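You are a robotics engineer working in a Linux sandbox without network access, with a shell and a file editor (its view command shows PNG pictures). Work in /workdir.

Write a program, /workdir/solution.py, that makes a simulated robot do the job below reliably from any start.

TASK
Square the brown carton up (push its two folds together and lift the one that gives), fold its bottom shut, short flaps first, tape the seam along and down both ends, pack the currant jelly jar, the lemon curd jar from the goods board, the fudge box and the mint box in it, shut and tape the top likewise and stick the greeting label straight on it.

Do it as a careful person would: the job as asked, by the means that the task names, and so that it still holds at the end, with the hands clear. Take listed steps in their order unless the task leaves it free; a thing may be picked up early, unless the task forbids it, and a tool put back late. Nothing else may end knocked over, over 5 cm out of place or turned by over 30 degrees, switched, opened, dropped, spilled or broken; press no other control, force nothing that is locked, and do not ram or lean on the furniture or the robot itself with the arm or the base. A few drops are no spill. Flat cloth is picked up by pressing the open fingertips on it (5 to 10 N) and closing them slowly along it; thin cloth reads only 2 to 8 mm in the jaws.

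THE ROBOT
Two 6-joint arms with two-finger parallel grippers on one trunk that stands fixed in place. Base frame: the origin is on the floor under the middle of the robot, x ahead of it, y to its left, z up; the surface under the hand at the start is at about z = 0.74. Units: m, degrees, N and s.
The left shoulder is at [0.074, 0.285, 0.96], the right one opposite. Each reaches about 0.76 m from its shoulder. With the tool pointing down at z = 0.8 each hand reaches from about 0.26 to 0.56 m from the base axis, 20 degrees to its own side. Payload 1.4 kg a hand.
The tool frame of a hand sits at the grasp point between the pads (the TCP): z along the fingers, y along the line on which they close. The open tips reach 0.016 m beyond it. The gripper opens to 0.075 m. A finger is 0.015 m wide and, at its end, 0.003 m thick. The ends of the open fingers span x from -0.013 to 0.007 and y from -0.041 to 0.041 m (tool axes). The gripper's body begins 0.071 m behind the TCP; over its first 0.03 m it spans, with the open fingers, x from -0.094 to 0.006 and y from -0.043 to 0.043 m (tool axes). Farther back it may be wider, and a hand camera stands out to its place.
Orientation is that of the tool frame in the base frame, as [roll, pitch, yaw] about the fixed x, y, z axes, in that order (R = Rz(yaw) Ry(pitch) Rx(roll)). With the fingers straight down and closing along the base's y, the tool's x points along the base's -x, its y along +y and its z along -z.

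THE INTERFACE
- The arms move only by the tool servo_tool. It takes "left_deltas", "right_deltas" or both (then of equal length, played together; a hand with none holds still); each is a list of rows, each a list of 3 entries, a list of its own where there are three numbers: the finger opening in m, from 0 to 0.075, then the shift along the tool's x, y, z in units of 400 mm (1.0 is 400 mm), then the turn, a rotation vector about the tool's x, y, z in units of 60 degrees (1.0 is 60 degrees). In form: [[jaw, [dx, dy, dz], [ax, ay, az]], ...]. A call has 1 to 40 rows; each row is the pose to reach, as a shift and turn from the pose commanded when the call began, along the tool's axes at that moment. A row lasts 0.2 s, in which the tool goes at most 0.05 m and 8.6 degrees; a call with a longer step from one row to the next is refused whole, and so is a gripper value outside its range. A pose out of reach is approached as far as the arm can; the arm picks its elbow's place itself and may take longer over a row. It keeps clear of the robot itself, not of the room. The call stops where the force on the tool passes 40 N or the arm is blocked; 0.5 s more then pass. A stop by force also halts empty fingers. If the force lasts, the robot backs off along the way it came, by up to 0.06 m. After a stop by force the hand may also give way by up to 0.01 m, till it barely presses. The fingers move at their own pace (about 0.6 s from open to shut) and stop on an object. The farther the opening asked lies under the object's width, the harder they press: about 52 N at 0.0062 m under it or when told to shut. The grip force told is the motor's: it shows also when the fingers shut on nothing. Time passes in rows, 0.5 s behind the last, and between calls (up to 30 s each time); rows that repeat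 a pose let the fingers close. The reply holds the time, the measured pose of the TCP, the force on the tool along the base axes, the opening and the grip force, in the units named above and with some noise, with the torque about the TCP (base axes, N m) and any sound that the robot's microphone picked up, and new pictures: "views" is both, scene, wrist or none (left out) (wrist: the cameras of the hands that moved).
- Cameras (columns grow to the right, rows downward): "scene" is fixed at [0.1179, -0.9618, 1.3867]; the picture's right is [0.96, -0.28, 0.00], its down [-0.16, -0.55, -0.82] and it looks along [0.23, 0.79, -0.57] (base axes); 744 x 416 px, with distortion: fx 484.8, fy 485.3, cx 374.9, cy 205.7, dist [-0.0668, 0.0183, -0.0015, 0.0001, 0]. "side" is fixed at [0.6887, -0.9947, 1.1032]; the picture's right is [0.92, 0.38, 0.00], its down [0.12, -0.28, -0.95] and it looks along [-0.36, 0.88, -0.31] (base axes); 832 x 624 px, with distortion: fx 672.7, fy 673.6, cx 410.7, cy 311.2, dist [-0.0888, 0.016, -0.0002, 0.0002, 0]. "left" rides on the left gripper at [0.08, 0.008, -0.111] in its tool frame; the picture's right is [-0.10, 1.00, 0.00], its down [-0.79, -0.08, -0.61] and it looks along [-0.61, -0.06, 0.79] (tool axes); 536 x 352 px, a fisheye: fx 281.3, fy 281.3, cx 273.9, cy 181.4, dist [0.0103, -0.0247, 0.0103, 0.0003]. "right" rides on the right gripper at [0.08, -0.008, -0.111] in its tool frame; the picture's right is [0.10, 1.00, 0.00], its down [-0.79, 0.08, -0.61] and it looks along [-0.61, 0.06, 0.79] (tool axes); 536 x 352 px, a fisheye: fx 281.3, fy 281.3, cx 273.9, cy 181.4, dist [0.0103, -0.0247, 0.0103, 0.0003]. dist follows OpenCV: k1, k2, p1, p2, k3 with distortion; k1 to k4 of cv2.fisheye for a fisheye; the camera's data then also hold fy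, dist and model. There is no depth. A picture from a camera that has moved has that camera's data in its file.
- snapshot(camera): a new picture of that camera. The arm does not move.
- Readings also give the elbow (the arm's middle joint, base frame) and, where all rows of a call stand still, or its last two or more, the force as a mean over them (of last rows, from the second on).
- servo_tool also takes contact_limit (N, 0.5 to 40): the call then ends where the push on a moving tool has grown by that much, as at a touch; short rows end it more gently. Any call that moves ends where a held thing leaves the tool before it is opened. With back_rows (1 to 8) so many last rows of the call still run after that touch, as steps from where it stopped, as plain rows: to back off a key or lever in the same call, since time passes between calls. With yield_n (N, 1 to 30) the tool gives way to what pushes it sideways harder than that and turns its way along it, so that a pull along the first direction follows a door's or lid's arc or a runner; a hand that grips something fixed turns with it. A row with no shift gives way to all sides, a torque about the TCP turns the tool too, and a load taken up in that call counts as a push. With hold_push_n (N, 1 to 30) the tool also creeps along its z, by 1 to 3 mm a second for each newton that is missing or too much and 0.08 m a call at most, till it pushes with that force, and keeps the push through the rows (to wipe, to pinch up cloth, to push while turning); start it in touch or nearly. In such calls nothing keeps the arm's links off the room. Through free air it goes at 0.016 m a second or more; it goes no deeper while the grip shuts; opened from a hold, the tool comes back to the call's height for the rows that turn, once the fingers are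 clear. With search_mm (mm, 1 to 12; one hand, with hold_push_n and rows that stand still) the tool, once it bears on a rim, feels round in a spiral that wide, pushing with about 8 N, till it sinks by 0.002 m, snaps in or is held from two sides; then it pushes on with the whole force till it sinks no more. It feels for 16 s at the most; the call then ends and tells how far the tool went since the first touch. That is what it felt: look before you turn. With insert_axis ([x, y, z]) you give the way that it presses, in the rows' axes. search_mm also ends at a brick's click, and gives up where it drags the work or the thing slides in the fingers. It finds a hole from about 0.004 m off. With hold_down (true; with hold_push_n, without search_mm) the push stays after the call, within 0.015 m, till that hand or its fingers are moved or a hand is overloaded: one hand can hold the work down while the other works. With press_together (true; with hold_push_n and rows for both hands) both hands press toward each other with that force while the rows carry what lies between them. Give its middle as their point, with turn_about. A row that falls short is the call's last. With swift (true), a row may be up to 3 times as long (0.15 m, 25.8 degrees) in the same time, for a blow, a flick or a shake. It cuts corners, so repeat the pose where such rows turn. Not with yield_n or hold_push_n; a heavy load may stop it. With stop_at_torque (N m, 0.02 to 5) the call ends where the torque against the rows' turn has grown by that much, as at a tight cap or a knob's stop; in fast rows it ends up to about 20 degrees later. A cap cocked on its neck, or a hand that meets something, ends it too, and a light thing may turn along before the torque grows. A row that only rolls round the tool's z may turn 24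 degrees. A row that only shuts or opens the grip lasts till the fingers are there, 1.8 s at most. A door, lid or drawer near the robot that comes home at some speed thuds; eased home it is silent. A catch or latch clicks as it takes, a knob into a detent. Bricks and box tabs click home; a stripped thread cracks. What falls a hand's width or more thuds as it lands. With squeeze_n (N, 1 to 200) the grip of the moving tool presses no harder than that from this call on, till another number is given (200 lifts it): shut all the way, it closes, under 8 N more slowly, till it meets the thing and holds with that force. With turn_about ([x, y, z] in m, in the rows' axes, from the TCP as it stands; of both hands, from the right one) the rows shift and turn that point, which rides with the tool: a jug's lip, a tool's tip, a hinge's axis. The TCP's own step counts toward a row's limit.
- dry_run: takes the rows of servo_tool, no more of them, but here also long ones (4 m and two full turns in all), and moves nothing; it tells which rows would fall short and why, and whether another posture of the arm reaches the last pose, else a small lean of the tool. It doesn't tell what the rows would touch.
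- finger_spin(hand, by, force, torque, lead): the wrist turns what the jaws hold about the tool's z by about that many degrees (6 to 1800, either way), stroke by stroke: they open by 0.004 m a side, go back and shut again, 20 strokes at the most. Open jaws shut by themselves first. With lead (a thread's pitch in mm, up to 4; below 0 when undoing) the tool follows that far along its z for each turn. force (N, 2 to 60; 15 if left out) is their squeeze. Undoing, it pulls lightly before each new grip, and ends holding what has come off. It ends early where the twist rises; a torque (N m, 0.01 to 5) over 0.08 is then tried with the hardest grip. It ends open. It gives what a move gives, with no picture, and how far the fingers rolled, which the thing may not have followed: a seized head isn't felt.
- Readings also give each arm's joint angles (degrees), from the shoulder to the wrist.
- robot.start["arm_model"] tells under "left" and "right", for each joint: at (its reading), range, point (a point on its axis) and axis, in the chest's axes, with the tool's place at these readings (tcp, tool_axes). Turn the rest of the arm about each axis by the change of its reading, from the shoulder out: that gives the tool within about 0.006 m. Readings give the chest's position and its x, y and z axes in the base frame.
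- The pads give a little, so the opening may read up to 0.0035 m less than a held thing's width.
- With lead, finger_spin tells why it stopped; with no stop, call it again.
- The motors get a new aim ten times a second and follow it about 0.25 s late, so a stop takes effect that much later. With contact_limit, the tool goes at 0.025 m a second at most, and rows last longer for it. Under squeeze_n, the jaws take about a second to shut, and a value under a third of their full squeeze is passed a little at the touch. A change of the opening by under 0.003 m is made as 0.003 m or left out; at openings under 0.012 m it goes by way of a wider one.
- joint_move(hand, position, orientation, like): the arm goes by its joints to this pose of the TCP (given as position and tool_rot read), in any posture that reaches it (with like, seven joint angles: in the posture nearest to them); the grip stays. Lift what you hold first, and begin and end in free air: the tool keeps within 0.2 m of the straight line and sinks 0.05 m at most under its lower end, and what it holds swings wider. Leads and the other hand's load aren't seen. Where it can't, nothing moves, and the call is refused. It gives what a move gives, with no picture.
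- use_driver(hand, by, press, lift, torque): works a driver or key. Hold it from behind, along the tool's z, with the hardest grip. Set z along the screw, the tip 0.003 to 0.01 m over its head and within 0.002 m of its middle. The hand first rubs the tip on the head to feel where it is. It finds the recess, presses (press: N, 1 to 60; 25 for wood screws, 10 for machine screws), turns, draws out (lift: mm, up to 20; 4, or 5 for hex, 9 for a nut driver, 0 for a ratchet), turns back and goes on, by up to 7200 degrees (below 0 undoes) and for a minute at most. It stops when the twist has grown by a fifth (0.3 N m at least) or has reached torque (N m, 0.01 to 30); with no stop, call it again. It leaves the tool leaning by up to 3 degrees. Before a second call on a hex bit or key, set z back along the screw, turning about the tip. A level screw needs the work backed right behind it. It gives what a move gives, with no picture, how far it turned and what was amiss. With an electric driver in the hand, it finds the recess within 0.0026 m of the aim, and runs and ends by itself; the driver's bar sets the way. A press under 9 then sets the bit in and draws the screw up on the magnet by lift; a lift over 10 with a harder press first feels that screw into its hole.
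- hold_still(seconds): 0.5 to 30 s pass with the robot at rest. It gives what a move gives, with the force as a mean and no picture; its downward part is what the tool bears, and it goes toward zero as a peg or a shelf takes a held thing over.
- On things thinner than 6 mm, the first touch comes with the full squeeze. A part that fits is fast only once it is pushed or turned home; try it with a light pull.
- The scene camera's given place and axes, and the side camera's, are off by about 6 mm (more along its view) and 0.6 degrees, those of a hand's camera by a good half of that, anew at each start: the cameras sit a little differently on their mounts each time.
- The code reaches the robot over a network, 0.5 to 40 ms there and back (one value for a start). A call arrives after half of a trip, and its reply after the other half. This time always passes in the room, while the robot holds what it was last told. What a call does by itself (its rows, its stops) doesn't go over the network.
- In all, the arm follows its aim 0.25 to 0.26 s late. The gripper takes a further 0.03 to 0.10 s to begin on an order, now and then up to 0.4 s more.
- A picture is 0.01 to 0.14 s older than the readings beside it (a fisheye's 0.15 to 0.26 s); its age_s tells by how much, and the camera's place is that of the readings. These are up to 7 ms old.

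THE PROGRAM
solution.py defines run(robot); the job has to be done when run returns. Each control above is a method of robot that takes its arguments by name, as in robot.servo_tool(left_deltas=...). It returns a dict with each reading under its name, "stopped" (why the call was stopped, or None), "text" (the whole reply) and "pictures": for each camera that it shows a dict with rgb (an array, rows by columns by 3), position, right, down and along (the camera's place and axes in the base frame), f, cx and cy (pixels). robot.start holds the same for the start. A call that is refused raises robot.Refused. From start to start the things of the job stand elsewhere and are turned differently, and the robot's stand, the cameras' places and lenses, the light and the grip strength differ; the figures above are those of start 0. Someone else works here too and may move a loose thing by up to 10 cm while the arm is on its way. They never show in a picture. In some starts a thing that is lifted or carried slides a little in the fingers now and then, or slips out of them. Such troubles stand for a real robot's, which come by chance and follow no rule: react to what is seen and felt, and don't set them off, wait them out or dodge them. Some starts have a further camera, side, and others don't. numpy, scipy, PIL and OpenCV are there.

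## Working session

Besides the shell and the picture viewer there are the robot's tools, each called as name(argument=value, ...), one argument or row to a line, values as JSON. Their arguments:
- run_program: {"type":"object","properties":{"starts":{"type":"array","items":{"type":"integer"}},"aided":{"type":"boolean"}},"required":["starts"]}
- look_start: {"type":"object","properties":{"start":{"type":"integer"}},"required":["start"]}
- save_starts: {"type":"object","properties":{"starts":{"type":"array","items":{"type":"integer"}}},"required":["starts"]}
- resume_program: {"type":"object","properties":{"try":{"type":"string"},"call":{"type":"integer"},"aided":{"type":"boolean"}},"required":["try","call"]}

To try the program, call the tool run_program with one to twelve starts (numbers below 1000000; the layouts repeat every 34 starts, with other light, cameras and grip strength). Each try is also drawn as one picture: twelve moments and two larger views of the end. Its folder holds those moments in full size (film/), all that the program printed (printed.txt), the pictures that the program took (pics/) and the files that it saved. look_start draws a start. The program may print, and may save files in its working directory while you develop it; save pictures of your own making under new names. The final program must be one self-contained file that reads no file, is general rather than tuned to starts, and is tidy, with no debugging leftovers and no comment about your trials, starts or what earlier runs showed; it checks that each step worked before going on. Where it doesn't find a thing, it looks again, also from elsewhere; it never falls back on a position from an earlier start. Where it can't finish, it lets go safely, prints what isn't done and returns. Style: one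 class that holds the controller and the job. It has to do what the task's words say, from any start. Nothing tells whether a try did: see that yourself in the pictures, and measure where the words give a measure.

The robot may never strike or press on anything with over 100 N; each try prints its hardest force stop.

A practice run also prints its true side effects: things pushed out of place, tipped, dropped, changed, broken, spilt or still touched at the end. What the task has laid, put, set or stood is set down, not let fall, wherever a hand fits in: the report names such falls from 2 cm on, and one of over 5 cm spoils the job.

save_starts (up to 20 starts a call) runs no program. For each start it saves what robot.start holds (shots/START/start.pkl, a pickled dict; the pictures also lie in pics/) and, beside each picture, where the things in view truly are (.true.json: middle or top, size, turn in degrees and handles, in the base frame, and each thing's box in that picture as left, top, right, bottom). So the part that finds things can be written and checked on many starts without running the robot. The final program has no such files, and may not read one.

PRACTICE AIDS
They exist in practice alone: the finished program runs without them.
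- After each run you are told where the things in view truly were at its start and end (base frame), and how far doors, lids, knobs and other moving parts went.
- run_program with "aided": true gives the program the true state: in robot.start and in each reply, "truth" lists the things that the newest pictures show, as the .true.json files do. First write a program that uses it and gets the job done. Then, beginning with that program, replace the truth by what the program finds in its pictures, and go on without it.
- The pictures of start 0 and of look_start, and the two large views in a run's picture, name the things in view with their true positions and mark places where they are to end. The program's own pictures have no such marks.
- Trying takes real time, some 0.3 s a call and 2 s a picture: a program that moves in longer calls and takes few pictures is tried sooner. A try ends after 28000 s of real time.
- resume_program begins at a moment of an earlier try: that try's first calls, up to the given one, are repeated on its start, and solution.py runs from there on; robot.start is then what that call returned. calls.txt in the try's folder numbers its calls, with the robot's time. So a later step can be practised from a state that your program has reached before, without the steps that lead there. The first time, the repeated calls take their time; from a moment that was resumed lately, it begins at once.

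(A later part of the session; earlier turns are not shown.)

```bash
cd /workdir; wc -l src/*.py; cat src/00_head.py src/10_kin.py
```

```text
   242 src/00_head.py
   218 src/10_kin.py
   169 src/20_move.py
    92 src/30_cam.py
   159 src/40_cal.py
   146 src/50_fit.py
   135 src/55_scene.py
   102 src/60_see.py
   147 src/70_square.py
   136 src/72_carry.py
   146 src/74_fold.py
   188 src/76_tape.py
    74 src/78_turn.py
    99 src/80_pack.py
    60 src/82_label.py
    21 src/90_run.py
     3 src/99_tail.py
  2137 total
"""Erect, tape, pack, seal and label a carton with a two-armed robot.

All planning is done in true base coordinates. The joint readings carry constant offsets, which are
measured from overlapping pictures at the outset and are taken out of every reading and command.
"""
import itertools
import re
from types import SimpleNamespace

import cv2
import numpy as np
from scipy import sparse
from scipy.linalg import block_diag
from scipy.optimize import least_squares
from scipy.spatial.transform import Rotation

HANDS = ("left", "right")
SIDE = {"left": -1.0, "right": 1.0}
MATE = {"left": "right", "right": "left"}
TABLE = 0.74
EX, EY, UP = np.eye(3)
DOWN = np.diag([-1.0, 1.0, -1.0])

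# The arm: link lengths (m), the forearm's crook, the TCP seen from the wrist's centre, joint ranges.
UPPER_ARM, FOREARM, WRIST, CROOK = 0.264, 0.2522, 0.074, np.radians(13.76)
SHOULDER_OUT, SHOULDER_Z = 0.02, 0.96
WRIST_TO_TCP = np.array([0.044, 0.0, 0.1662])
JOINT_RANGE = np.radians([[-148, 173], [-88, 118], [2, 175], [-88, 88], [2, 178], [-118, 118]])
WORKING_RANGE = np.radians([[-110, 120], [-88, 118], [30, 175], [-88, 88], [12, 168], [-118, 118]])
JOINT_STIFFNESS = np.array([80.0, 80.0, 80.0, 10.0, 10.0, 10.0])
JOINT_FLEX = np.radians([0.0, 0.04, 0.04, 0.45, 0.9, 0.0])
JOINT_PLAY = np.radians([0.13, 0.04, 0.02, 0.02, 0.04, 0.03])
JOINT_LAG = np.radians([0.17, 0.45, 0.43, 0.33, 0.3, 0.3])
GREATEST_LEAD = np.array([0.082, np.radians(13.3)])
TIP, FINGERTIPS = 0.015, 14
ARM_DOUBT = np.r_[np.radians([1.5, 0.6, 0.6, 3, 3, 4]), [0.01] * 3, [0.015] * 3, [0.003, 0.003, 0.006], [0.005] * 3]
VIEW_DOUBT = np.array([0.0007] * 3 + [0.002] * 3)
OPEN = 0.075

REST = {"left": (-25, 5, 100, 55, 90, 0), "right": (-35, 5, 100, 55, 90, 0)}

# Postures (degrees) high over the table whose pictures overlap and tell the joints' offsets apart.
SURVEY = {
    "left": [(46, 22, 110, 69, 131, 6), (32, 29, 80, 73, 113, -91), (31, 22, 94, 48, 81, -92),
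             (40, 10, 133, -16, 111, -95), (26, -20, 97, 74, 123, -64), (-33, 22, 116, 76, 45, -11),
             (21, 31, 87, 71, 85, 96), (37, -22, 110, 66, 57, 71), (13, 5, 138, -10, 71, 94)],
    "right": [(-35, 13, 128, 6, 47, 68), (-11, 33, 94, 68, 46, 89), (-15, 33, 82, 70, 101, 87),
              (-21, 25, 107, 76, 50, -22), (58, -32, 107, 76, 89, 91), (-19, -24, 103, 73, 120, -70),
              (-2, 12, 134, -11, 133, -76), (21, 7, 126, 12, 131, -91), (16, 33, 75, 70, 115, -84)],
}


class Unfinished(Exception):
    """A step did not work and cannot be mended."""


def unit(v):
    v = np.asarray(v, float)
    return v / np.linalg.norm(v, axis=-1, keepdims=True)


def rotation(vector):
    return Rotation.from_rotvec(np.asarray(vector, float)).as_matrix()


def rotvec(matrix):
    return Rotation.from_matrix(matrix).as_rotvec()


def spin(axis, degrees):
    """Rotation about coordinate axis 0, 1 or 2; degrees may be an array."""
    a = np.radians(degrees)
    out = np.zeros(np.shape(a) + (3, 3))
    i, j = (axis + 1) % 3, (axis + 2) % 3
    out[..., axis, axis] = 1
    out[..., i, i] = out[..., j, j] = np.cos(a)
    out[..., j, i] = np.sin(a)
    out[..., i, j] = -np.sin(a)
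    return out


def pose(position=(0, 0, 0), matrix=np.eye(3)):
    position, matrix = np.asarray(position, float), np.asarray(matrix, float)
    out = np.zeros(np.broadcast_shapes(position.shape[:-1], matrix.shape[:-2]) + (4, 4))
    out[..., :3, :3], out[..., :3, 3], out[..., 3, 3] = matrix, position, 1
    return out


def inverse(frame):
    return np.linalg.inv(frame)


def place(frame, points):
    """Points given in a frame, or in each of several frames, in the parent frame."""
    points = np.asarray(points, float)
    shift = frame[..., :3, 3] if points.ndim == 1 else frame[..., None, :3, 3]
    return points @ np.swapaxes(frame[..., :3, :3], -1, -2) + shift


def shifted(frame, by):
    out = np.array(frame)
    out[..., :3, 3] += by
    return out


def backed(tool, by):
    """Tool poses drawn back along their fingers."""
    return shifted(tool, -by * tool[..., :3, 2])


def blend(a, b, t):
    turn = rotation(rotvec(b[:3, :3] @ a[:3, :3].T) * t)
    return pose(a[:3, 3] + (b[:3, 3] - a[:3, 3]) * t, turn @ a[:3, :3])


def aim(z, x):
    """Tool axes with the fingers along z and the flat side as near to x as that allows."""
    z = unit(z)
    y = unit(np.cross(z, x))
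    return np.stack([np.cross(y, z), y, np.broadcast_to(z, y.shape)], -1)


def attitude(yaw=0.0, pitch=0.0, roll=0.0, lean=0.0):
    """Tool axes: fingers down, pitched toward the heading yaw, leaned sideways, rolled about themselves."""
    return spin(2, yaw) @ spin(1, -np.asarray(pitch)) @ spin(0, lean) @ DOWN @ spin(2, roll)


def tip_at(point, axes):
    """Tool pose that has the fingertips at a point."""
    return pose(np.asarray(point, float) - TIP * axes[..., 2], axes)


def heading(v):
    return np.degrees(np.arctan2(v[1], v[0]))


def wrap(degrees, period=360.0):
    return (degrees + period / 2) % period - period / 2


def options(*values):
    """All combinations of some values, one array for each."""
    return np.array(np.meshgrid(*values, indexing="ij"), float).reshape(len(values), -1)


def lattice(*values):
    return options(*values).T


def block(frame, size, rounding=0.0, seamless=()):
    """A box about a frame, its upright edges rounded; at its seamless ends (1, -1 along z) no edge shows."""
    return SimpleNamespace(frame=frame, half=np.asarray(size, float) / 2, rounding=rounding, seamless=seamless)


def brick(centre, size):
    return block(pose(centre), size)


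def disc(centre, diameter, height):
    return block(pose(centre), [diameter, diameter, height], diameter / 2)


STANCES = attitude(*options(np.arange(-180, 180, 15), np.arange(5, 66, 10), np.arange(-180, 180, 30)))

# A colour has a hue where its tones, less those of the table's wood, give over 1 with these weights.
HUES = {"red": (3.3, 0, 0), "yellow": (0, -2.5, 0), "green": (-2.5, -1.5, 0), "blue": (-0.8, 1.6, 0),
        "white": (0, 1.5, 3)}
JAR = [disc([0, 0, 0.035], 0.0515, 0.0705), disc([0, 0, 0.071], 0.044, 0.002)]
BOX = [brick([0, 0, 0.021], [0.05, 0.07, 0.042]), brick([0, 0, 0.0418], [0.042, 0.034, 0.0006])]
BOARD = 0.008
ROLLER, ROLLER_RADIUS = np.array([0.1055, -0.06, 0.029]), 0.013
GUN_BALLS = np.array([(0.028 * np.cos(a), 0.028 * np.sin(a), 0.029, 0.03) for a in np.radians(np.arange(0, 360, 60))]
                     + [(0.065, -0.035, 0.029, 0.03), (0.1055, -0.06, 0.042, 0.015), (0.1055, -0.06, 0.016, 0.015)]
                     + [(x, -0.025, 0.029, 0.02) for x in (-0.12, -0.15, -0.175)])

# Each thing's parts about the middle of its foot, points of a telling hue, and the turn that leaves it alike.
SHAPES = {
    "tape gun": ([disc([0, 0, 0.029], 0.108, 0.048), disc([0, 0, 0.029], 0.074, 0.051),
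                  disc(ROLLER, 0.026, 0.052), brick([-0.124, -0.025, 0.029], [0.127, 0.021, 0.031])],
                 [("red", (0.022, 0, 0.055)), ("red", (-0.022, 0, 0.055)), ("red", (-0.125, -0.025, 0.04))], 360),
    "label": ([brick([0, 0, 0.0745], [0.114, 0.076, 0.001])],
              [("red", (0.047, 0.031, 0.075)), ("white", (0.028, 0, 0.075)), ("white", (-0.032, 0, 0.075))], 180),
    "fudge box": (BOX, [("green", (0, 0.026, 0.04)), ("green", (0, -0.026, 0.04))], 180),
    "mint box": (BOX, [("blue", (0, 0.026, 0.04)), ("blue", (0, -0.026, 0.04))], 180),
    "currant jelly jar": (JAR, [("red", (0, 0, 0.02))], 0),
    "lemon curd jar": (JAR, [("yellow", (0, 0, 0.025))], 0),
    "goods board": ([brick([0, 0, BOARD / 2], [0.18, 0.18, BOARD])], [], 90),
}
GOODS = ("currant jelly jar", "lemon curd jar", "fudge box", "mint box")

# The hand just fits into the carton, upright and with its camera outside. For each of the goods: the hand's place in the
# carton's frame, its camera's heading, its lean, and how far off the middle it holds the thing.
SLOTS = dict(zip(GOODS, [(-0.071, 0.001, 177, 0, 0), (-0.01, 0.041, 107, 0, 0),
                         (0.076, -0.027, 0, -17, 0.015), (0.068, 0.023, 0, 14, 0.006)]))

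# The carton's frame: x along the seam toward the right wall, y toward the front wall, z toward the top.
LENGTH, WIDTH, HEIGHT, CARD, FLAP = 0.21, 0.15, 0.101, 0.0035, 0.076
HINGE = {"left": 0.047, "right": 0.047, "front": 0.0515, "back": 0.0515}
OPPOSITE = {"left": "right", "right": "left", "front": "back", "back": "front"}
ENDS = {"bottom": -1, "top": 1}
FLAT, SPRUNG, RELAXED, SHUT = 88.0, 15.0, 7.0, 0.0528
GRIPPED, SETTING_TIME = 55, 15
SURE = 0.45
HOLDING = 8.5
SEAM_END, FIRST_LEAN, LAST_LEAN = 0.097, 15, 50


class CartonPacker:
    """The controller and the job."""

    def __init__(self, robot):
        self.robot = robot
        self.reply = robot.start
        self.base = {h: np.array([0.06, -0.3 * SIDE[h], 0.0]) for h in HANDS}
        self.offset = {h: np.zeros(6) for h in HANDS}
        self.stand = {h: np.eye(4) for h in HANDS}
        self.load = {h: None for h in HANDS}
        self.sense = {h: np.zeros(6) for h in HANDS}
        self.push = {h: np.zeros(3) for h in HANDS}
        self.bearing = {h: TIP * UP for h in HANDS}
        self.sent = {h: self.read_pose(h) for h in HANDS}
        self.goal = {h: self.joints(h) for h in HANDS}
        self.trim = {h: np.zeros(6) for h in HANDS}
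        self.jaw = {h: OPEN for h in HANDS}
        self.sounds = []
        self.mount = {}
        self.fixed = {}
        self.wood = {}
        self.at = {}
        self.packed = ()
        self.taped = ()
        self.gun_home = None
        self.shear = FLAT
        self.bends = {key: 0.0 for key in itertools.product(ENDS, HINGE)}
        self.obstacles = {
            "table": block(pose([0.6, 0, TABLE - 0.1]), [0.9, 2.0, 0.2]),
            "plate": block(pose([0.04, 0, 0.851]), [0.264, 1.0, 0.076]),
            "left shoulder": block(pose(self.base["left"] + 0.92 * UP), [0.15, 0.15, 0.16], 0.075),
            "right shoulder": block(pose(self.base["right"] + 0.92 * UP), [0.15, 0.15, 0.16], 0.075),
            "mast": block(pose([0.0, 0, 1.3]), [0.07, 0.07, 0.9], 0.035),
        }

    # ------------------------------------------------------------------ kinematics

    def chain(self, hand, q):
        """Tool pose, joint places and joint axes for joint angles of any leading shape."""
        q = np.asarray(q, float)
        side, d = SIDE[hand], np.degrees(q)
        turn = spin(2, side * d[..., 0])
        out, across = turn[..., 0], turn[..., 1]

        def link(length, angle):
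            return length * (np.sin(angle)[..., None] * out + np.cos(angle)[..., None] * UP)

        shoulder = self.base[hand] + SHOULDER_OUT * out + SHOULDER_Z * UP
        elbow = shoulder + link(UPPER_ARM, q[..., 1])
        wrist = elbow + link(FOREARM, q[..., 1] + q[..., 2] - CROOK)
        centre = wrist + link(WRIST, q[..., 1:4].sum(-1))
        pitched = turn @ spin(1, d[..., 1:4].sum(-1) - 180)
        axes = pitched @ spin(0, side * (90 - d[..., 4])) @ DOWN @ spin(2, side * d[..., 5])
        places = np.stack([shoulder - SHOULDER_OUT * out, shoulder, elbow, wrist, centre, centre], -2)
        turns = np.stack([side * turn[..., 2], across, across, across, -side * pitched[..., 0], side * axes[..., 2]], -2)
        stand = self.stand[hand]
        return stand @ pose(centre + axes @ WRIST_TO_TCP, axes), place(stand, places), turns @ stand[:3, :3].T

    def forward(self, hand, q):
        return self.chain(hand, q)[0]

    def solve(self, hand, tool):
        """Joint angles for tool poses, and how far (degrees) they stay inside their ranges."""
        tool = inverse(self.stand[hand]) @ tool
        side, axes = SIDE[hand], tool[..., :3, :3]
        centre = tool[..., :3, 3] - axes @ WRIST_TO_TCP - self.base[hand]
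        azimuth = np.arctan2(centre[..., 1], centre[..., 0])
        local = np.swapaxes(spin(2, np.degrees(azimuth)), -1, -2) @ axes
        q5 = np.arccos(np.clip(side * local[..., 1, 2], -1, 1))
        pitch = np.arctan2(local[..., 0, 2], local[..., 2, 2]) % (2 * np.pi)
        r = np.hypot(centre[..., 0], centre[..., 1]) - SHOULDER_OUT - WRIST * np.sin(pitch)
        z = centre[..., 2] - SHOULDER_Z - WRIST * np.cos(pitch)
        cosine = (r * r + z * z - UPPER_ARM ** 2 - FOREARM ** 2) / (2 * UPPER_ARM * FOREARM)
        bend = np.arccos(np.clip(cosine, -1, 1))
        q2 = np.arctan2(r, z) - np.arctan2(FOREARM * np.sin(bend), UPPER_ARM + FOREARM * np.cos(bend))
        rest = spin(1, np.degrees(pitch) - 180) @ spin(0, side * (90 - np.degrees(q5))) @ DOWN
        roll = np.swapaxes(rest, -1, -2) @ local
        q6 = side * np.arctan2(roll[..., 1, 0], roll[..., 0, 0])
        q = np.stack([side * azimuth, q2, bend + CROOK, pitch - q2 - bend - CROOK, q5, q6], -1)
        read = q - self.offset[hand]
        margin = np.degrees(np.minimum(read - WORKING_RANGE[:, 0], WORKING_RANGE[:, 1] - read).min(-1))
        return q, margin - 200 * np.maximum(cosine - 1, 0)

    def jacobian(self, hand, q):
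        tool, places, turns = self.chain(hand, q)
        return np.vstack([np.cross(turns, tool[:3, 3] - places).T, turns.T])

    def read_pose(self, hand):
        turn = Rotation.from_euler("xyz", self.reply[hand + "_tool_rot"], degrees=True)
        return pose(self.reply[hand + "_position"], turn.as_matrix())

    def joints(self, hand):
        """True joint angles now."""
        read = self.solve(hand, self.stand[hand] @ self.read_pose(hand))[0]
        return read + self.offset[hand] + self.give(hand, read)

    def give(self, hand, q):
        """What the joints yield beyond their motors, to weight and to play."""
        tool, places, turns = self.chain(hand, q)
        weights = [(1.2, (places[1] + places[2]) / 2, 1), (1.0, (places[2] + places[3]) / 2, 2),
                   (0.6, places[4], 3), (0.8, place(tool, [-0.03, 0, -0.1]), 5)]
        torque = sum(-9.81 * mass * np.cross(turns, centre - places)[:, 2] * (np.arange(6) <= last)
                     for mass, centre, last in weights)
        return JOINT_FLEX * (torque - self.burden(hand, q)) - JOINT_PLAY * self.sense[hand]

    def burden(self, hand, q):
        """Joint torques that bear the hand's load and make its push."""
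        tool, places, turns = self.chain(hand, q)
        forces = [(self.push[hand], self.bearing[hand])]
        if self.load[hand] is not None:
            forces.append((9.81 * self.load[hand].mass * UP, self.load[hand].centre))
        return sum(np.cross(turns, place(tool, point) - places) @ force for force, point in forces)

    def tool(self, hand):
        """True tool pose now."""
        return self.forward(hand, self.joints(hand))

    def aimed(self, hand):
        """The tool pose last asked for."""
        return self.forward(hand, self.goal[hand])

    def width(self, hand):
        return self.reply[hand + "_width"]

    # ------------------------------------------------------------------ clearance

    @staticmethod
    def hand_balls(jaw):
        """Balls (x, y, z, radius in tool axes) that cover the gripper; the fingertips come first."""
        finger = [(0, 0.0015, 0.012, 0.003), (-0.004, 0.0015, 0.004, 0.004), (0.002, 0.002, -0.008, 0.004),
                  (-0.018, 0.002, -0.008, 0.004), (0, 0.003, -0.022, 0.006), (-0.015, 0.003, -0.022, 0.006),
                  (-0.031, 0.003, -0.022, 0.006)]
        finger += [(x, 0.009, -0.04, 0.009) for x in (-0.003, -0.025, -0.047)]
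        finger += [(x, 0.019, -0.058, 0.01) for x in np.linspace(-0.004, -0.084, 5)]
        balls = [(x, s * (jaw / 2 + y), z, r) for x, y, z, r in finger for s in (-1, 1)]
        balls += [(x, y, -0.07, 0.012) for x in np.linspace(-0.006, -0.082, 4) for y in (-0.032, 0, 0.032)]
        balls += [(-0.085, 0, -0.097, 0.015)] + [(-0.044, 0, z, 0.031) for z in (-0.1, -0.13, -0.16)]
        balls += [(x, 0, -0.128, 0.009) for x in (0, 0.02, 0.04, 0.06)] + [(0.087, 0, -0.12, 0.02)]
        return np.array(balls)

    def arm_balls(self, hand, q, jaw=None, skip=0):
        """Centres and radii of balls that cover the hand, its load and the arm."""
        tool, places, turns = self.chain(hand, q)
        local = self.hand_balls(self.jaw[hand] if jaw is None else jaw)[skip:]
        if self.load[hand] is not None:
            local = np.vstack([local, self.load[hand].balls])
        centres = place(tool, local[:, :3])
        shoulder, elbow, wrist, centre = (places[..., i, :] for i in range(1, 5))
        motor = -SIDE[hand] * turns[..., 4, :]
        arm = [(centre + 0.045 * motor, 0.036), (centre + 0.068 * motor, 0.035), (wrist, 0.045),
               ((wrist + centre) / 2, 0.035), (0.35 * shoulder + 0.65 * elbow, 0.04)]
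        arm += [(elbow + (wrist - elbow) * t, 0.05) for t in (0, 0.25, 0.5, 0.75)]
        return (np.concatenate([centres, np.stack([p for p, _ in arm], -2)], -2),
                np.r_[local[:, 3], [r for _, r in arm]])

    @staticmethod
    def distance(points, box):
        p = np.abs((points - box.frame[:3, 3]) @ box.frame[:3, :3]) - box.half
        flat = p[..., :2] + box.rounding
        flat = np.linalg.norm(np.maximum(flat, 0), axis=-1) + np.minimum(flat.max(-1), 0) - box.rounding
        return np.hypot(np.maximum(flat, 0), np.maximum(p[..., 2], 0)) + np.minimum(np.maximum(flat, p[..., 2]), 0)

    def clearance(self, hand, q, jaw=None, skip=0, ignore=(), other=True, extra=()):
        """Least distance of an arm from the obstacles and the other arm; skip leaves out the first balls."""
        centres, radii = self.arm_balls(hand, q, jaw, skip)
        boxes = [box for name, box in self.obstacles.items() if not name.startswith(tuple(ignore))] + list(extra)
        gap = np.min([(self.distance(centres, box) - radii).min(-1) for box in boxes], 0)
        return gap if other is False else np.minimum(gap, self.apart(hand, centres, radii, other))

    def apart(self, hand, centres, radii, other=True):
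        """Least distance of an arm's balls from the other arm, as it stands or at given joint angles."""
        theirs, sizes = self.arm_balls(MATE[hand], self.goal[MATE[hand]] if other is True else other, skip=FINGERTIPS)
        big, large = radii > 0.009, sizes > 0.009
        gaps = np.linalg.norm(centres[..., big, None, :] - theirs[..., None, large, :], axis=-1)
        return (gaps - radii[big, None] - sizes[large]).min((-1, -2)) - 0.01

    def fitting(self, tools, solids, jaw, skip=0):
        """Least distance of the gripper alone from some solids."""
        balls = self.hand_balls(jaw)[skip:]
        centres = place(tools, balls[:, :3])
        return np.min([(self.distance(centres, solid) - balls[:, 3]).min(-1) for solid in solids], 0)

    def choose(self, hand, tools, cost=0.0, enough=0.02, **options):
        """Index and worth (m of clearance, roughly) of the best of several pose sequences [option, step]."""
        q, margin = self.solve(hand, tools)
        margin = margin.min(-1)
        jump = np.degrees(np.abs(np.diff(q, axis=1)).max((1, 2), initial=0))
        ease = np.minimum(margin - 10, 0) * 0.0012 - 0.2 * (margin < 1.5) - (jump > 120)
        cost, enough = np.broadcast_to(cost, ease.shape), np.broadcast_to(enough, ease.shape)
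        hope = ease + enough - cost
        order = np.argsort(-hope)
        best, worth = order[0], -np.inf
        for start in range(0, min(len(order), 1200), 30):
            part = order[start:start + 30]
            if hope[part[0]] <= worth:
                break
            total = ease[part] - cost[part] + np.minimum(self.clearance(hand, q[part], **options).min(-1), enough[part])
            if total.max() > worth:
                best, worth = part[np.argmax(total)], total.max()
        return best, worth + cost[best]

    def stance(self, hand, points, axes=STANCES, cost=0.0, enough=0.015, **options):
        """Of several attitudes, the one in which the shut fingertips best reach a row of points, and its worth."""
        tools = np.stack([tip_at(point, axes) for point in points], 1)
        best, worth = self.choose(hand, tools, cost, enough, **{"jaw": 0, "skip": FINGERTIPS, **options})
        return axes[best], worth

    def route(self, hand, target, **options):
        """Joint-space corners of a clear way from the present goal to the target joints."""
        ends = np.array([self.goal[hand], target])
        gaps, tips = self.clearance(hand, ends, **options), self.forward(hand, ends)[:, :3, 3]
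        low = np.minimum(WORKING_RANGE[:, 0] + self.offset[hand] + 0.05, ends.min(0))
        high = np.maximum(WORKING_RANGE[:, 1] + self.offset[hand] - 0.05, ends.max(0))
        rng = np.random.default_rng(0)

        def advance(a, b, room):
            """How far the straight way from a to b is clear; close to either end less room will do."""
            q = np.linspace(a, b, int(np.abs(b - a).max() / 0.04) + 2)
            away = np.linalg.norm(self.forward(hand, q)[:, None, :3, 3] - tips, axis=-1)
            want = np.minimum(room, (gaps - 0.002 + 0.15 * away).min(1))
            blocked = np.flatnonzero(self.clearance(hand, q, **options) < want)
            return b if not len(blocked) else q[max(blocked[0] - 2, 0)]

        def backed_off(q, back, up):
            tool = self.forward(hand, q)
            moved, margin = self.solve(hand, shifted(tool, up * UP - back * tool[:3, 2]))
            return moved if margin > 1 else q

        def searched(room):
            steps = [(0, 0.04), (0.04, 0), (0.03, 0.08), (0.1, 0), (0.04, 0.15), (0.06, 0.24)]
            trees = [[[q]] + [[q, advance(q, backed_off(q, *step), room)] for step in steps] for q in ends]
            for first, last in sorted(itertools.product(*trees), key=lambda ways: len(ways[0]) + len(ways[1])):
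                if advance(first[-1], last[-1], room) is last[-1]:
                    return first + last[::-1]
            for turn in range(400):
                wish = np.clip(ends[0] + (ends[1] - ends[0]) * rng.uniform(0, 1, 6) + rng.normal(0, 0.5, 6), low, high)
                for tree in trees[::1 if turn % 2 else -1]:
                    way = min(tree, key=lambda way: np.linalg.norm((way[-1] - wish) * [3, 3, 2, 1, 1, 0.6]))
                    wish, aimed = advance(way[-1], wish, room), wish
                    tree.append(way + [wish])
                if wish is aimed:
                    return trees[0][-1] + trees[1][-1][-2::-1]
            return None

        for room in (0.025, 0.012):
            corners = searched(room)
            if corners:
                way = [corners.pop(0)]
                while corners:
                    last = max(i for i, q in enumerate(corners) if i == 0 or advance(way[-1], q, room) is q)
                    way, corners = way + [corners[last]], corners[last + 1:]
                return way
        raise Unfinished(f"the {hand} arm has no clear way")
```

```bash
cd /workdir; cat src/20_move.py src/30_cam.py src/40_cal.py
```

```text
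    # ------------------------------------------------------------------ motion

    def command(self, hand, q):
        """The pose to send so that the soft arm comes to rest at the true joint angles q."""
        lead = self.burden(hand, q) / JOINT_STIFFNESS
        strain = np.linalg.norm((self.jacobian(hand, q) @ lead).reshape(2, 3), axis=1) / GREATEST_LEAD
        q = (q - self.offset[hand] - self.give(hand, q) + self.trim[hand] + JOINT_LAG * self.sense[hand]
             + lead / max(1, *strain))
        q = np.clip(q, JOINT_RANGE[:, 0] + 0.01, JOINT_RANGE[:, 1] - 0.01)
        return inverse(self.stand[hand]) @ self.forward(hand, q)

    def play(self, paths, hold=0, push=None, **options):
        """Run joint paths of equal length, a row for each entry; False if the robot stopped short.

        push gives for each hand the force (N) that it is to exert by the end, or a list of forces along the way.
        """
        rows = {}
        for hand, path in paths.items():
            rows[hand], last = [], self.goal[hand]
            forces = np.vstack([self.push[hand], (push or {}).get(hand, self.push[hand])])
            for k, q in enumerate(list(path) + [path[-1]] * hold):
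                at = (len(forces) - 1) * (k + 1) / len(path)
                self.push[hand] = np.array([np.interp(at, np.arange(len(forces)), part) for part in forces.T])
                self.sense[hand] = np.clip(self.sense[hand] + (q - last) / JOINT_LAG, -1, 1)
                rows[hand].append(self.command(hand, q))
                last = q
        if not self.send(rows, **options):
            return False
        for hand, path in paths.items():
            self.goal[hand] = path[-1]
        return True

    def send(self, rows, last_jaw=None, **options):
        """Run rows of commanded poses; with last_jaw the fingers change their opening only at the end."""
        rows = self.thinned(rows)
        count = len(next(iter(rows.values())))
        size = -(-count // -(-count // 40))
        for first in range(0, count, size):
            deltas = {}
            for hand, poses in rows.items():
                local = inverse(self.sent[hand]) @ np.array(poses[first:first + size])
                deltas[hand + "_deltas"] = []
                for k, step in enumerate(local, first):
                    if last_jaw is not None and k >= count - 3:
                        self.jaw[hand] = last_jaw
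                    turn = np.degrees(rotvec(step[:3, :3]))
                    deltas[hand + "_deltas"].append([float(self.jaw[hand]), (step[:3, 3] / 0.4).tolist(), (turn / 60).tolist()])
            self.reply = self.robot.servo_tool(**deltas, **options)
            for line in re.findall("heard: (.*)", self.reply["text"]):
                self.sounds += re.findall("[a-z]+", line)
            if self.reply["stopped"] or "out of reach" in self.reply["text"]:
                self.resync(HANDS if self.reply["stopped"] else rows)
                return False
            for hand in rows:
                self.sent[hand] = rows[hand][first:first + size][-1]
        return True

    def thinned(self, rows):
        """The same rows with more put in wherever a step is longer than the robot takes."""
        out = {hand: [] for hand in rows}
        last = {hand: self.sent[hand] for hand in rows}
        for step in zip(*rows.values()):
            step = dict(zip(rows, step))
            count = max(self.row_count(last[hand], step[hand], 0.245, 42) for hand in rows)
            for hand in rows:
                out[hand] += [blend(last[hand], step[hand], (i + 1) / count) for i in range(count)]
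            last = step
        return out

    @staticmethod
    def row_count(a, b, speed, turn_speed):
        shift = np.linalg.norm(b[:3, 3] - a[:3, 3]) / speed
        turn = np.degrees(np.linalg.norm(rotvec(b[:3, :3] @ a[:3, :3].T))) / turn_speed
        return max(1, int(np.ceil(max(shift, turn) / 0.2 - 1e-6)))

    def resync(self, hands):
        """After a stop the robot's aim is unknown: set it anew where the arms have come to rest."""
        for hand in hands:
            self.push[hand], self.trim[hand], self.sense[hand] = np.zeros(3), np.zeros(6), np.zeros(6)
            self.goal[hand] = self.joints(hand)
            anew = self.sent[hand] = self.command(hand, self.goal[hand])
            angles = Rotation.from_matrix(anew[:3, :3]).as_euler("xyz", degrees=True)
            try:
                self.reply = self.robot.joint_move(hand=hand, position=anew[:3, 3].tolist(), orientation=angles.tolist(),
                                                   like=list(self.reply[hand + "_joint angles"]))
            except self.robot.Refused:
                self.sent[hand] = self.read_pose(hand)

    def line(self, left=None, right=None, speed=0.1, turn_speed=35, **options):
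        """Move through tool poses in straight pieces; given both, the hands keep in step."""
        stops = {h: np.reshape(p, (-1, 4, 4)) for h, p in zip(HANDS, (left, right)) if p is not None}
        paths, last = {h: [] for h in stops}, {h: self.aimed(h) for h in stops}
        for step in zip(*stops.values()):
            step = dict(zip(stops, step))
            count = max(self.row_count(last[h], step[h], speed, turn_speed) for h in stops)
            for h in stops:
                q, margin = self.solve(h, np.array([blend(last[h], step[h], (i + 1) / count) for i in range(count)]))
                if margin.min() < -6:
                    raise Unfinished(f"a place is out of the {h} arm's reach")
                paths[h] += list(q)
            last = step
        return self.play(paths, **options)

    def sweep(self, corners, speed=0.22, **options):
        """Move one or both arms through joint-space corners."""
        paths = {}
        for hand, points in corners.items():
            q = np.vstack([np.linspace(a, b, 30)[1:] for a, b in zip(points, points[1:])])
            q = np.vstack([points[0], q])
            tools = self.forward(hand, q)
            shift = np.linalg.norm(np.diff(tools[:, :3, 3], axis=0), axis=1) / speed
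            turn = np.linalg.norm(rotvec(tools[1:, :3, :3] @ np.swapaxes(tools[:-1, :3, :3], 1, 2)), axis=1) / 0.68
            paths[hand] = (q, np.r_[0, np.cumsum(np.maximum(shift, turn) + 1e-9)])
        count = int(max(clock[-1] for _, clock in paths.values()) / 0.2) + 1
        return self.play({hand: np.array([np.interp(np.linspace(0, clock[-1], count + 1)[1:], clock, q[:, j])
                                          for j in range(6)]).T for hand, (q, clock) in paths.items()}, **options)

    def go(self, hand, tool, jaw=None, speed=0.22, hold=0, **options):
        """Bring a hand to a pose by a way that keeps clear of all obstacles."""
        target, margin = self.solve(hand, tool)
        if margin < -2:
            raise Unfinished(f"a place is out of the {hand} arm's reach")
        widest = self.jaw[hand] if jaw is None else max(jaw, self.jaw[hand])
        corners = self.route(hand, target, jaw=widest, **options)
        self.trim[hand] = np.zeros(6)
        if not self.sweep({hand: corners}, speed, hold=2 if jaw not in (None, self.jaw[hand]) else hold, last_jaw=jaw):
            raise Unfinished(f"the {hand} arm was stopped on its way")

    def settle(self, *hands, within=0.002, tries=2):
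        """Shake the joints' friction out of free hands until they stand where they were asked to."""
        for attempt in range(tries):
            off = [h for h in hands if np.linalg.norm(self.miss(h)) > within]
            if not off:
                return
            rows = {}
            for hand in off:
                self.trim[hand] += 0.6 * (self.goal[hand] - self.joints(hand)) * (attempt > 0)
                way = np.where(self.sense[hand] < 0, -1, 1)
                self.sense[hand] = np.zeros(6)
                rows[hand] = [self.command(hand, self.goal[hand] - size * way * JOINT_LAG)
                              for size in (2.3, -2.3, 1.8, -1.5, 1.2, -1.0, 0)]
            self.send(rows)

    def lean(self, rows=4, **push):
        """Let standing hands exert forces."""
        return self.play({hand: [self.goal[hand]] * rows for hand in push}, push=push)

    def miss(self, hand):
        """How far the point that bears on the work stands from where it was asked to."""
        return place(self.tool(hand), self.bearing[hand]) - place(self.aimed(hand), self.bearing[hand])

    def grip(self, hand, jaw, rows=4, **options):
        self.jaw[hand] = jaw
        self.play({hand: [self.goal[hand]]}, hold=rows - 1, **options)
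        return self.width(hand)

    def rest(self, *hands):
        """Take hands out of the way, high on their own sides."""
        for hand in hands:
            self.go(hand, self.forward(hand, np.radians(REST[hand])))

    def make_way(self, hand, tools):
        """Send the other arm to rest if it stands near poses that this one is to take."""
        if self.apart(hand, *self.arm_balls(hand, self.solve(hand, tools)[0])).min() < 0.06:
            self.rest(MATE[hand])

    def point(self, hand, local=TIP * UP):
        """Where a point of the tool is now."""
        return place(self.tool(hand), local)
    # ------------------------------------------------------------------ cameras

    def view(self, name, picture):
        """A picture with its lens and its true pose as far as that is known."""
        axes = np.array([picture["right"], picture["down"], picture["along"]]).T
        given = pose(picture["position"], Rotation.from_matrix(axes).as_matrix())
        view = SimpleNamespace(
            name=name, rgb=picture["rgb"], mask=None, fields={}, fisheye=picture.get("model") == "fisheye",
            focal=np.array([picture["f"], picture.get("fy", picture["f"])]),
            centre=np.array([picture["cx"], picture["cy"]]), lens=np.array(picture.get("dist", [0] * 5), float),
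            read={h: self.joints(h) - self.offset[h] for h in HANDS}, jaw={h: self.width(h) for h in HANDS})
        if name in HANDS:
            self.mount.setdefault(name, inverse(self.read_pose(name)) @ given)
        else:
            self.fixed.setdefault(name, given)
        return self.located(view)

    def located(self, view):
        name = view.name
        if name in HANDS:
            view.frame = self.forward(name, view.read[name] + self.offset[name]) @ self.mount[name]
        else:
            view.frame = self.fixed[name]
        return view

    def snap(self, name):
        return self.view(name, self.robot.snapshot(camera=name)["pictures"][name])

    @staticmethod
    def project(view, points):
        """Pixels of base-frame points."""
        p = (np.asarray(points, float) - view.frame[:3, 3]) @ view.frame[:3, :3]
        k = view.lens
        if view.fisheye:
            r = np.hypot(p[..., 0], p[..., 1]) + 1e-12
            t = np.minimum(np.arctan2(r, p[..., 2]), 1.5)
            xy = p[..., :2] * (t * np.polyval([k[3], k[2], k[1], k[0], 1], t * t) / r)[..., None]
        else:
            x, y = np.moveaxis(p[..., :2] / np.maximum(p[..., 2:], 1e-3), -1, 0)
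            r2 = np.minimum(x * x + y * y, 2)
            gain = np.polyval([k[4], k[1], k[0], 1], r2)
            xy = np.stack([x * gain + 2 * k[2] * x * y + k[3] * (r2 + 2 * x * x),
                           y * gain + k[2] * (r2 + 2 * y * y) + 2 * k[3] * x * y], -1)
        return xy * view.focal + view.centre

    @staticmethod
    def rays(view, pixels):
        """Base-frame directions of pixels."""
        matrix = np.array([[view.focal[0], 0, view.centre[0]], [0, view.focal[1], view.centre[1]], [0, 0, 1]])
        undistort = cv2.fisheye.undistortPoints if view.fisheye else cv2.undistortPoints
        xy = undistort(np.asarray(pixels, float).reshape(-1, 1, 2), matrix, view.lens).reshape(-1, 2)
        return unit(np.c_[xy, np.ones(len(xy))]) @ view.frame[:3, :3].T

    def on_level(self, view, pixels, z):
        """Where the rays of pixels meet the level z."""
        rays = self.rays(view, pixels)
        return view.frame[:3, 3] + rays * ((z - view.frame[2, 3]) / np.minimum(rays[:, 2], -1e-3))[:, None]

    def unhidden(self, view):
        """Mask of the pixels that show neither the robot's arms nor the lens's dark corners."""
        mask = np.ones(view.rgb.shape[:2], np.uint8)
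        for hand in HANDS:
            load, self.load[hand] = self.load[hand], None
            centres, radii = self.arm_balls(hand, view.read[hand] + self.offset[hand], view.jaw[hand])
            self.load[hand] = load
            away = centres - view.frame[:3, 3]
            far = np.linalg.norm(away, axis=1)
            seen = (away @ view.frame[:3, 2] > 0.25 * far) & (far > 0.075)
            grow = 0.004 if hand == view.name else 0.012
            for (u, v), r in zip(self.project(view, centres[seen]), (1.25 * radii[seen] + grow) / far[seen]):
                cv2.circle(mask, (int(u), int(v)), int(r * view.focal[0]), 0, -1)
        if view.fisheye:
            v, u = np.indices(mask.shape)
            mask[np.hypot(u - view.centre[0], v - view.centre[1]) > 1.03 * view.focal[0]] = 0
        return mask

    def resample(self, view, points, image=None):
        """The picture's values at a grid of base-frame points, and where these are in plain view."""
        if view.mask is None:
            view.mask = self.unhidden(view)
        uv = self.project(view, points).astype(np.float32)
        ahead = (points - view.frame[:3, 3]) @ view.frame[:3, 2] > 0.01
        values = cv2.remap(view.rgb if image is None else image, uv[..., 0], uv[..., 1], cv2.INTER_LINEAR,
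                           borderMode=cv2.BORDER_REPLICATE)
        return values, (cv2.remap(view.mask, uv[..., 0], uv[..., 1], cv2.INTER_NEAREST) > 0) & ahead

    @staticmethod
    def grid(frame, x_range, y_range, step):
        """Points of a frame's xy plane; rows run along its x, columns along its y."""
        x, y = np.meshgrid(np.arange(*x_range, step), np.arange(*y_range, step), indexing="ij")
        return place(frame, np.stack([x, y, 0 * x], -1))

    # ------------------------------------------------------------------ calibration

    def survey(self):
        """Pictures of the table from both hands in many postures."""
        views = [self.view(name, picture) for name, picture in self.reply["pictures"].items()]
        unseen = [block(pose([0.6, 0, TABLE]), [0.9, 2, 0.21]), block(pose([0.8, 0, 0.9]), [0.4, 2, 0.3])]
        for hand in HANDS[::-1]:
            self.go(hand, self.forward(hand, np.radians(SURVEY[hand][0])), 0, extra=unseen)
        for postures in zip(*SURVEY.values()):
            if not self.sweep({h: [self.goal[h], np.radians(q)] for h, q in zip(HANDS, postures)}, hold=3):
                raise Unfinished("an arm was stopped while looking round")
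            views += [self.snap(hand) for hand in HANDS]
        return views

    def features(self, view):
        """Corner features of a picture as taken and as flattened onto the table: (rays, descriptors) each."""
        grey = cv2.cvtColor(view.rgb, cv2.COLOR_RGB2GRAY)
        sift, step = cv2.SIFT_create(1500, contrastThreshold=0.02), 0.0015
        points = self.grid(pose(TABLE * UP), (0.15, 1.0), (-0.8, 0.5), step)
        flat, seen = self.resample(view, points, grey)
        seen &= unit(points - view.frame[:3, 3])[..., 2] < -0.45
        flat = np.log(flat.astype(np.float32) + 15)
        flat = cv2.GaussianBlur(flat, (0, 0), 0.8) - cv2.GaussianBlur(flat, (0, 0), 8)
        flat = np.clip(128 + 45 * flat / (np.sqrt(cv2.GaussianBlur(flat * flat, (0, 0), 12)) + 0.01), 0, 255)
        found = []
        for image, mask in ((grey, view.mask), (flat.astype(np.uint8), seen.astype(np.uint8))):
            keys, descriptors = sift.detectAndCompute(image, cv2.erode(mask, np.ones((7, 7))))
            if len(keys) < 3:
                found.append(None)
                continue
            uv = np.array([key.pt for key in keys]) - 0.25
            rays = self.rays(view, uv) if image is grey else unit(
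                points[0, 0] + np.c_[uv[:, 1], uv[:, 0], 0 * uv[:, 0]] * step - view.frame[:3, 3])
            found.append((rays @ view.frame[:3, :3], descriptors))
        return found

    def matches(self, views):
        """The view and the ray (camera axes) of every feature, and the pairs of features that look alike."""
        owners, rays, kinds, count = [], [], ([], []), 0
        for k, view in enumerate(views):
            for kind, found in zip(kinds, self.features(view)):
                if found is not None:
                    kind.append((view.frame[:3, 3], count, found[1]))
                    owners += [k] * len(found[0])
                    rays.append(found[0])
                    count += len(found[0])
        pairs = []
        for kind in kinds:
            for (here, first, a), (there, second, b) in itertools.combinations(kind, 2):
                if np.linalg.norm(here - there) > 0.03:
                    unlike = 1 - unit(a) @ unit(b).T
                    best, runner_up = np.partition(unlike, 1, axis=1)[:, :2].T
                    sure = np.flatnonzero(best < 0.52 * runner_up)
                    pairs.append(np.c_[first + sure, second + unlike[sure].argmin(1)])
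        return np.array(owners), np.vstack(rays), np.vstack(pairs)

    @staticmethod
    def crossing(origins, rays, track):
        """For each track the point nearest to all its rays."""
        across = np.eye(3) - rays[:, :, None] * rays[:, None]
        weight = np.ones(len(track))
        for _ in range(2):
            part = across * weight[:, None, None]
            normal, target = np.zeros((track.max() + 1, 3, 3)), np.zeros((track.max() + 1, 3, 1))
            np.add.at(normal, track, part)
            np.add.at(target, track, part @ origins[..., None])
            points = np.linalg.solve(normal + 1e-7 * np.eye(3), target)[..., 0]
            to = points[track] - origins
            weight = 1 / ((to * to).sum(1) + 0.01) / (1 + ((unit(to) - rays) ** 2).sum(1) / 0.004 ** 2)
        return points

    @staticmethod
    def on_table(points, sure):
        """Which points lie in the lowest well-filled plane near the table's height."""
        near = sure & (np.abs(points - [0.55, -0.2, TABLE]) < [0.35, 0.6, 0.04]).all(1)
        if near.sum() < 30:
            raise Unfinished("the table's grain is not seen")
        flat = np.c_[points[:, :2], np.ones(len(points))]
        triples = np.random.default_rng(0).choice(np.flatnonzero(near), (600, 3))
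        planes = (np.linalg.pinv(flat[triples]) @ points[triples, 2:])[..., 0]
        above = points[near, 2:] - flat[near] @ planes.T
        best = planes[((np.abs(above) < 0.0012).sum(0) - (above < -0.004).sum(0)).argmax()]
        return near & (np.abs(points[:, 2] - flat @ best) < 0.002)

    def bundle(self, frames, owner, local, track, scale, level):
        """Normal equations for the cameras' shifts and turns with the points eliminated, the points and misses."""
        origins, rays = frames[owner, :3, 3], (frames[owner, :3, :3] @ local[..., None])[..., 0]
        points = self.crossing(origins, rays, track)
        to = points[track] - origins
        far = np.linalg.norm(to, axis=1)[:, None, None] + 1e-6
        miss = to / far[:, 0] - rays
        angle = np.linalg.norm(miss, axis=1)
        weight = (far > 0.08) / (1 + (angle[:, None, None] / scale) ** 2) / (0.4 * scale)
        by_point = weight * (np.eye(3) - to[:, :, None] * to[:, None] / far ** 2) / far
        slopes = np.concatenate([by_point, -by_point, weight * np.cross(np.eye(3), rays[:, None]),
                                 weight * miss[..., None]], 2)
        products = np.swapaxes(slopes, 1, 2) @ slopes
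        per_point, per_view = np.zeros((len(points), 3, 10)), np.zeros((len(frames), 6, 10))
        np.add.at(per_point, track, products[:, :3])
        np.add.at(per_view, owner, products[:, 3:9])
        per_point[:, :, :3] += 0.01 * np.eye(3)
        sure = np.linalg.inv(per_point[:, :, :3])[:, 2, 2] < 0.002 ** 2
        if level:
            flat = self.on_table(points, sure)
            firmness = 20 / flat.sum() / 0.001 ** 2
            per_point[flat, 2, 2] += firmness
            per_point[flat, 2, 9] += firmness * (points[flat, 2] - TABLE)
        root = np.linalg.cholesky(np.linalg.inv(per_point[:, :, :3]))
        rows, columns = np.broadcast_arrays(6 * owner[:, None, None] + np.arange(6)[:, None],
                                            3 * track[:, None, None] + np.arange(3))
        link = sparse.csr_matrix(((products[:, 3:9, :3] @ root[track]).ravel(), (rows.ravel(), columns.ravel())),
                                 shape=(6 * len(frames), 3 * len(points)))
        normal = block_diag(*per_view[:, :, 3:9]) - (link @ link.T).toarray()
        slope = per_view[:, :, 9].ravel() - link @ (np.swapaxes(root, 1, 2) @ per_point[:, :, 9:]).ravel()
        return normal, slope, points[sure], angle

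    def calibrate(self, views):
        """Fit joint offsets, arm stands, camera mounts and fixed cameras to what the pictures share."""
        owner, local, pairs = self.matches(views)
        mount, fixed = dict(self.mount), dict(self.fixed)
        arm = ARM_DOUBT
        spread = np.r_[arm, arm, np.tile([0.008, 0.008, 0.015, 0.012, 0.012, 0.012], len(fixed)),
                       np.tile(VIEW_DOUBT, len(views))]
        names = np.array([view.name for view in views])

        def adopt(x):
            values = (x * spread).reshape(-1, 6)
            moves, frames = pose(values[:, :3], rotation(values[:, 3:])), np.zeros((len(views), 4, 4))
            for k, hand in enumerate(HANDS):
                foot = pose(self.base[hand] + 0.9 * UP)
                self.offset[hand], self.stand[hand] = values[3 * k], foot @ moves[3 * k + 1] @ inverse(foot)
                self.mount[hand] = mount[hand] @ moves[3 * k + 2]
                read = np.array([view.read[hand] for view in views if view.name == hand])
                frames[names == hand] = self.forward(hand, read + self.offset[hand]) @ self.mount[hand]
            for name, move in zip(fixed, moves[6:]):
                frames[names == name] = self.fixed[name] = fixed[name] @ move
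            return frames @ moves[6 + len(fixed):]

        x = np.zeros(len(spread))
        for step, scale in enumerate(np.r_[np.geomspace(0.12, 0.004, 11), [0.003] * 4]):
            nudged = np.array([adopt(x + 0.001 * e) for e in np.eye(len(x))])
            frames = adopt(x)
            turns = rotvec((nudged[..., :3, :3] @ np.swapaxes(frames[:, :3, :3], 1, 2)).reshape(-1, 3, 3))
            slopes = 1000 * np.concatenate([(nudged - frames)[..., :3, 3], turns.reshape(len(x), -1, 3)], 2)
            slopes = slopes.reshape(len(x), -1)
            seen, track = pairs.ravel(), np.repeat(np.arange(len(pairs)), 2)
            normal, slope, points, angle = self.bundle(frames, owner[seen], local[seen], track, scale, False)
            if scale < 0.0035:
                good = pairs[angle.reshape(-1, 2).max(1) < 0.003]
                links = sparse.coo_matrix((np.ones(len(good)), good.T), shape=(len(owner),) * 2)
                seen = np.unique(good)
                track = np.unique(sparse.csgraph.connected_components(links, False)[1][seen], return_inverse=True)[1]
                normal, slope, points, angle = self.bundle(frames, owner[seen], local[seen], track, scale, step > 11)
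            x -= np.linalg.solve(slopes @ normal @ slopes.T + np.eye(len(x)), slopes @ slope + x)
        for view, frame in zip(views, adopt(x)):
            view.frame, view.mask = frame, None
        self.shared = np.bincount(owner[seen][angle < 0.002], minlength=len(views))
        self.fit = x
        return points
```

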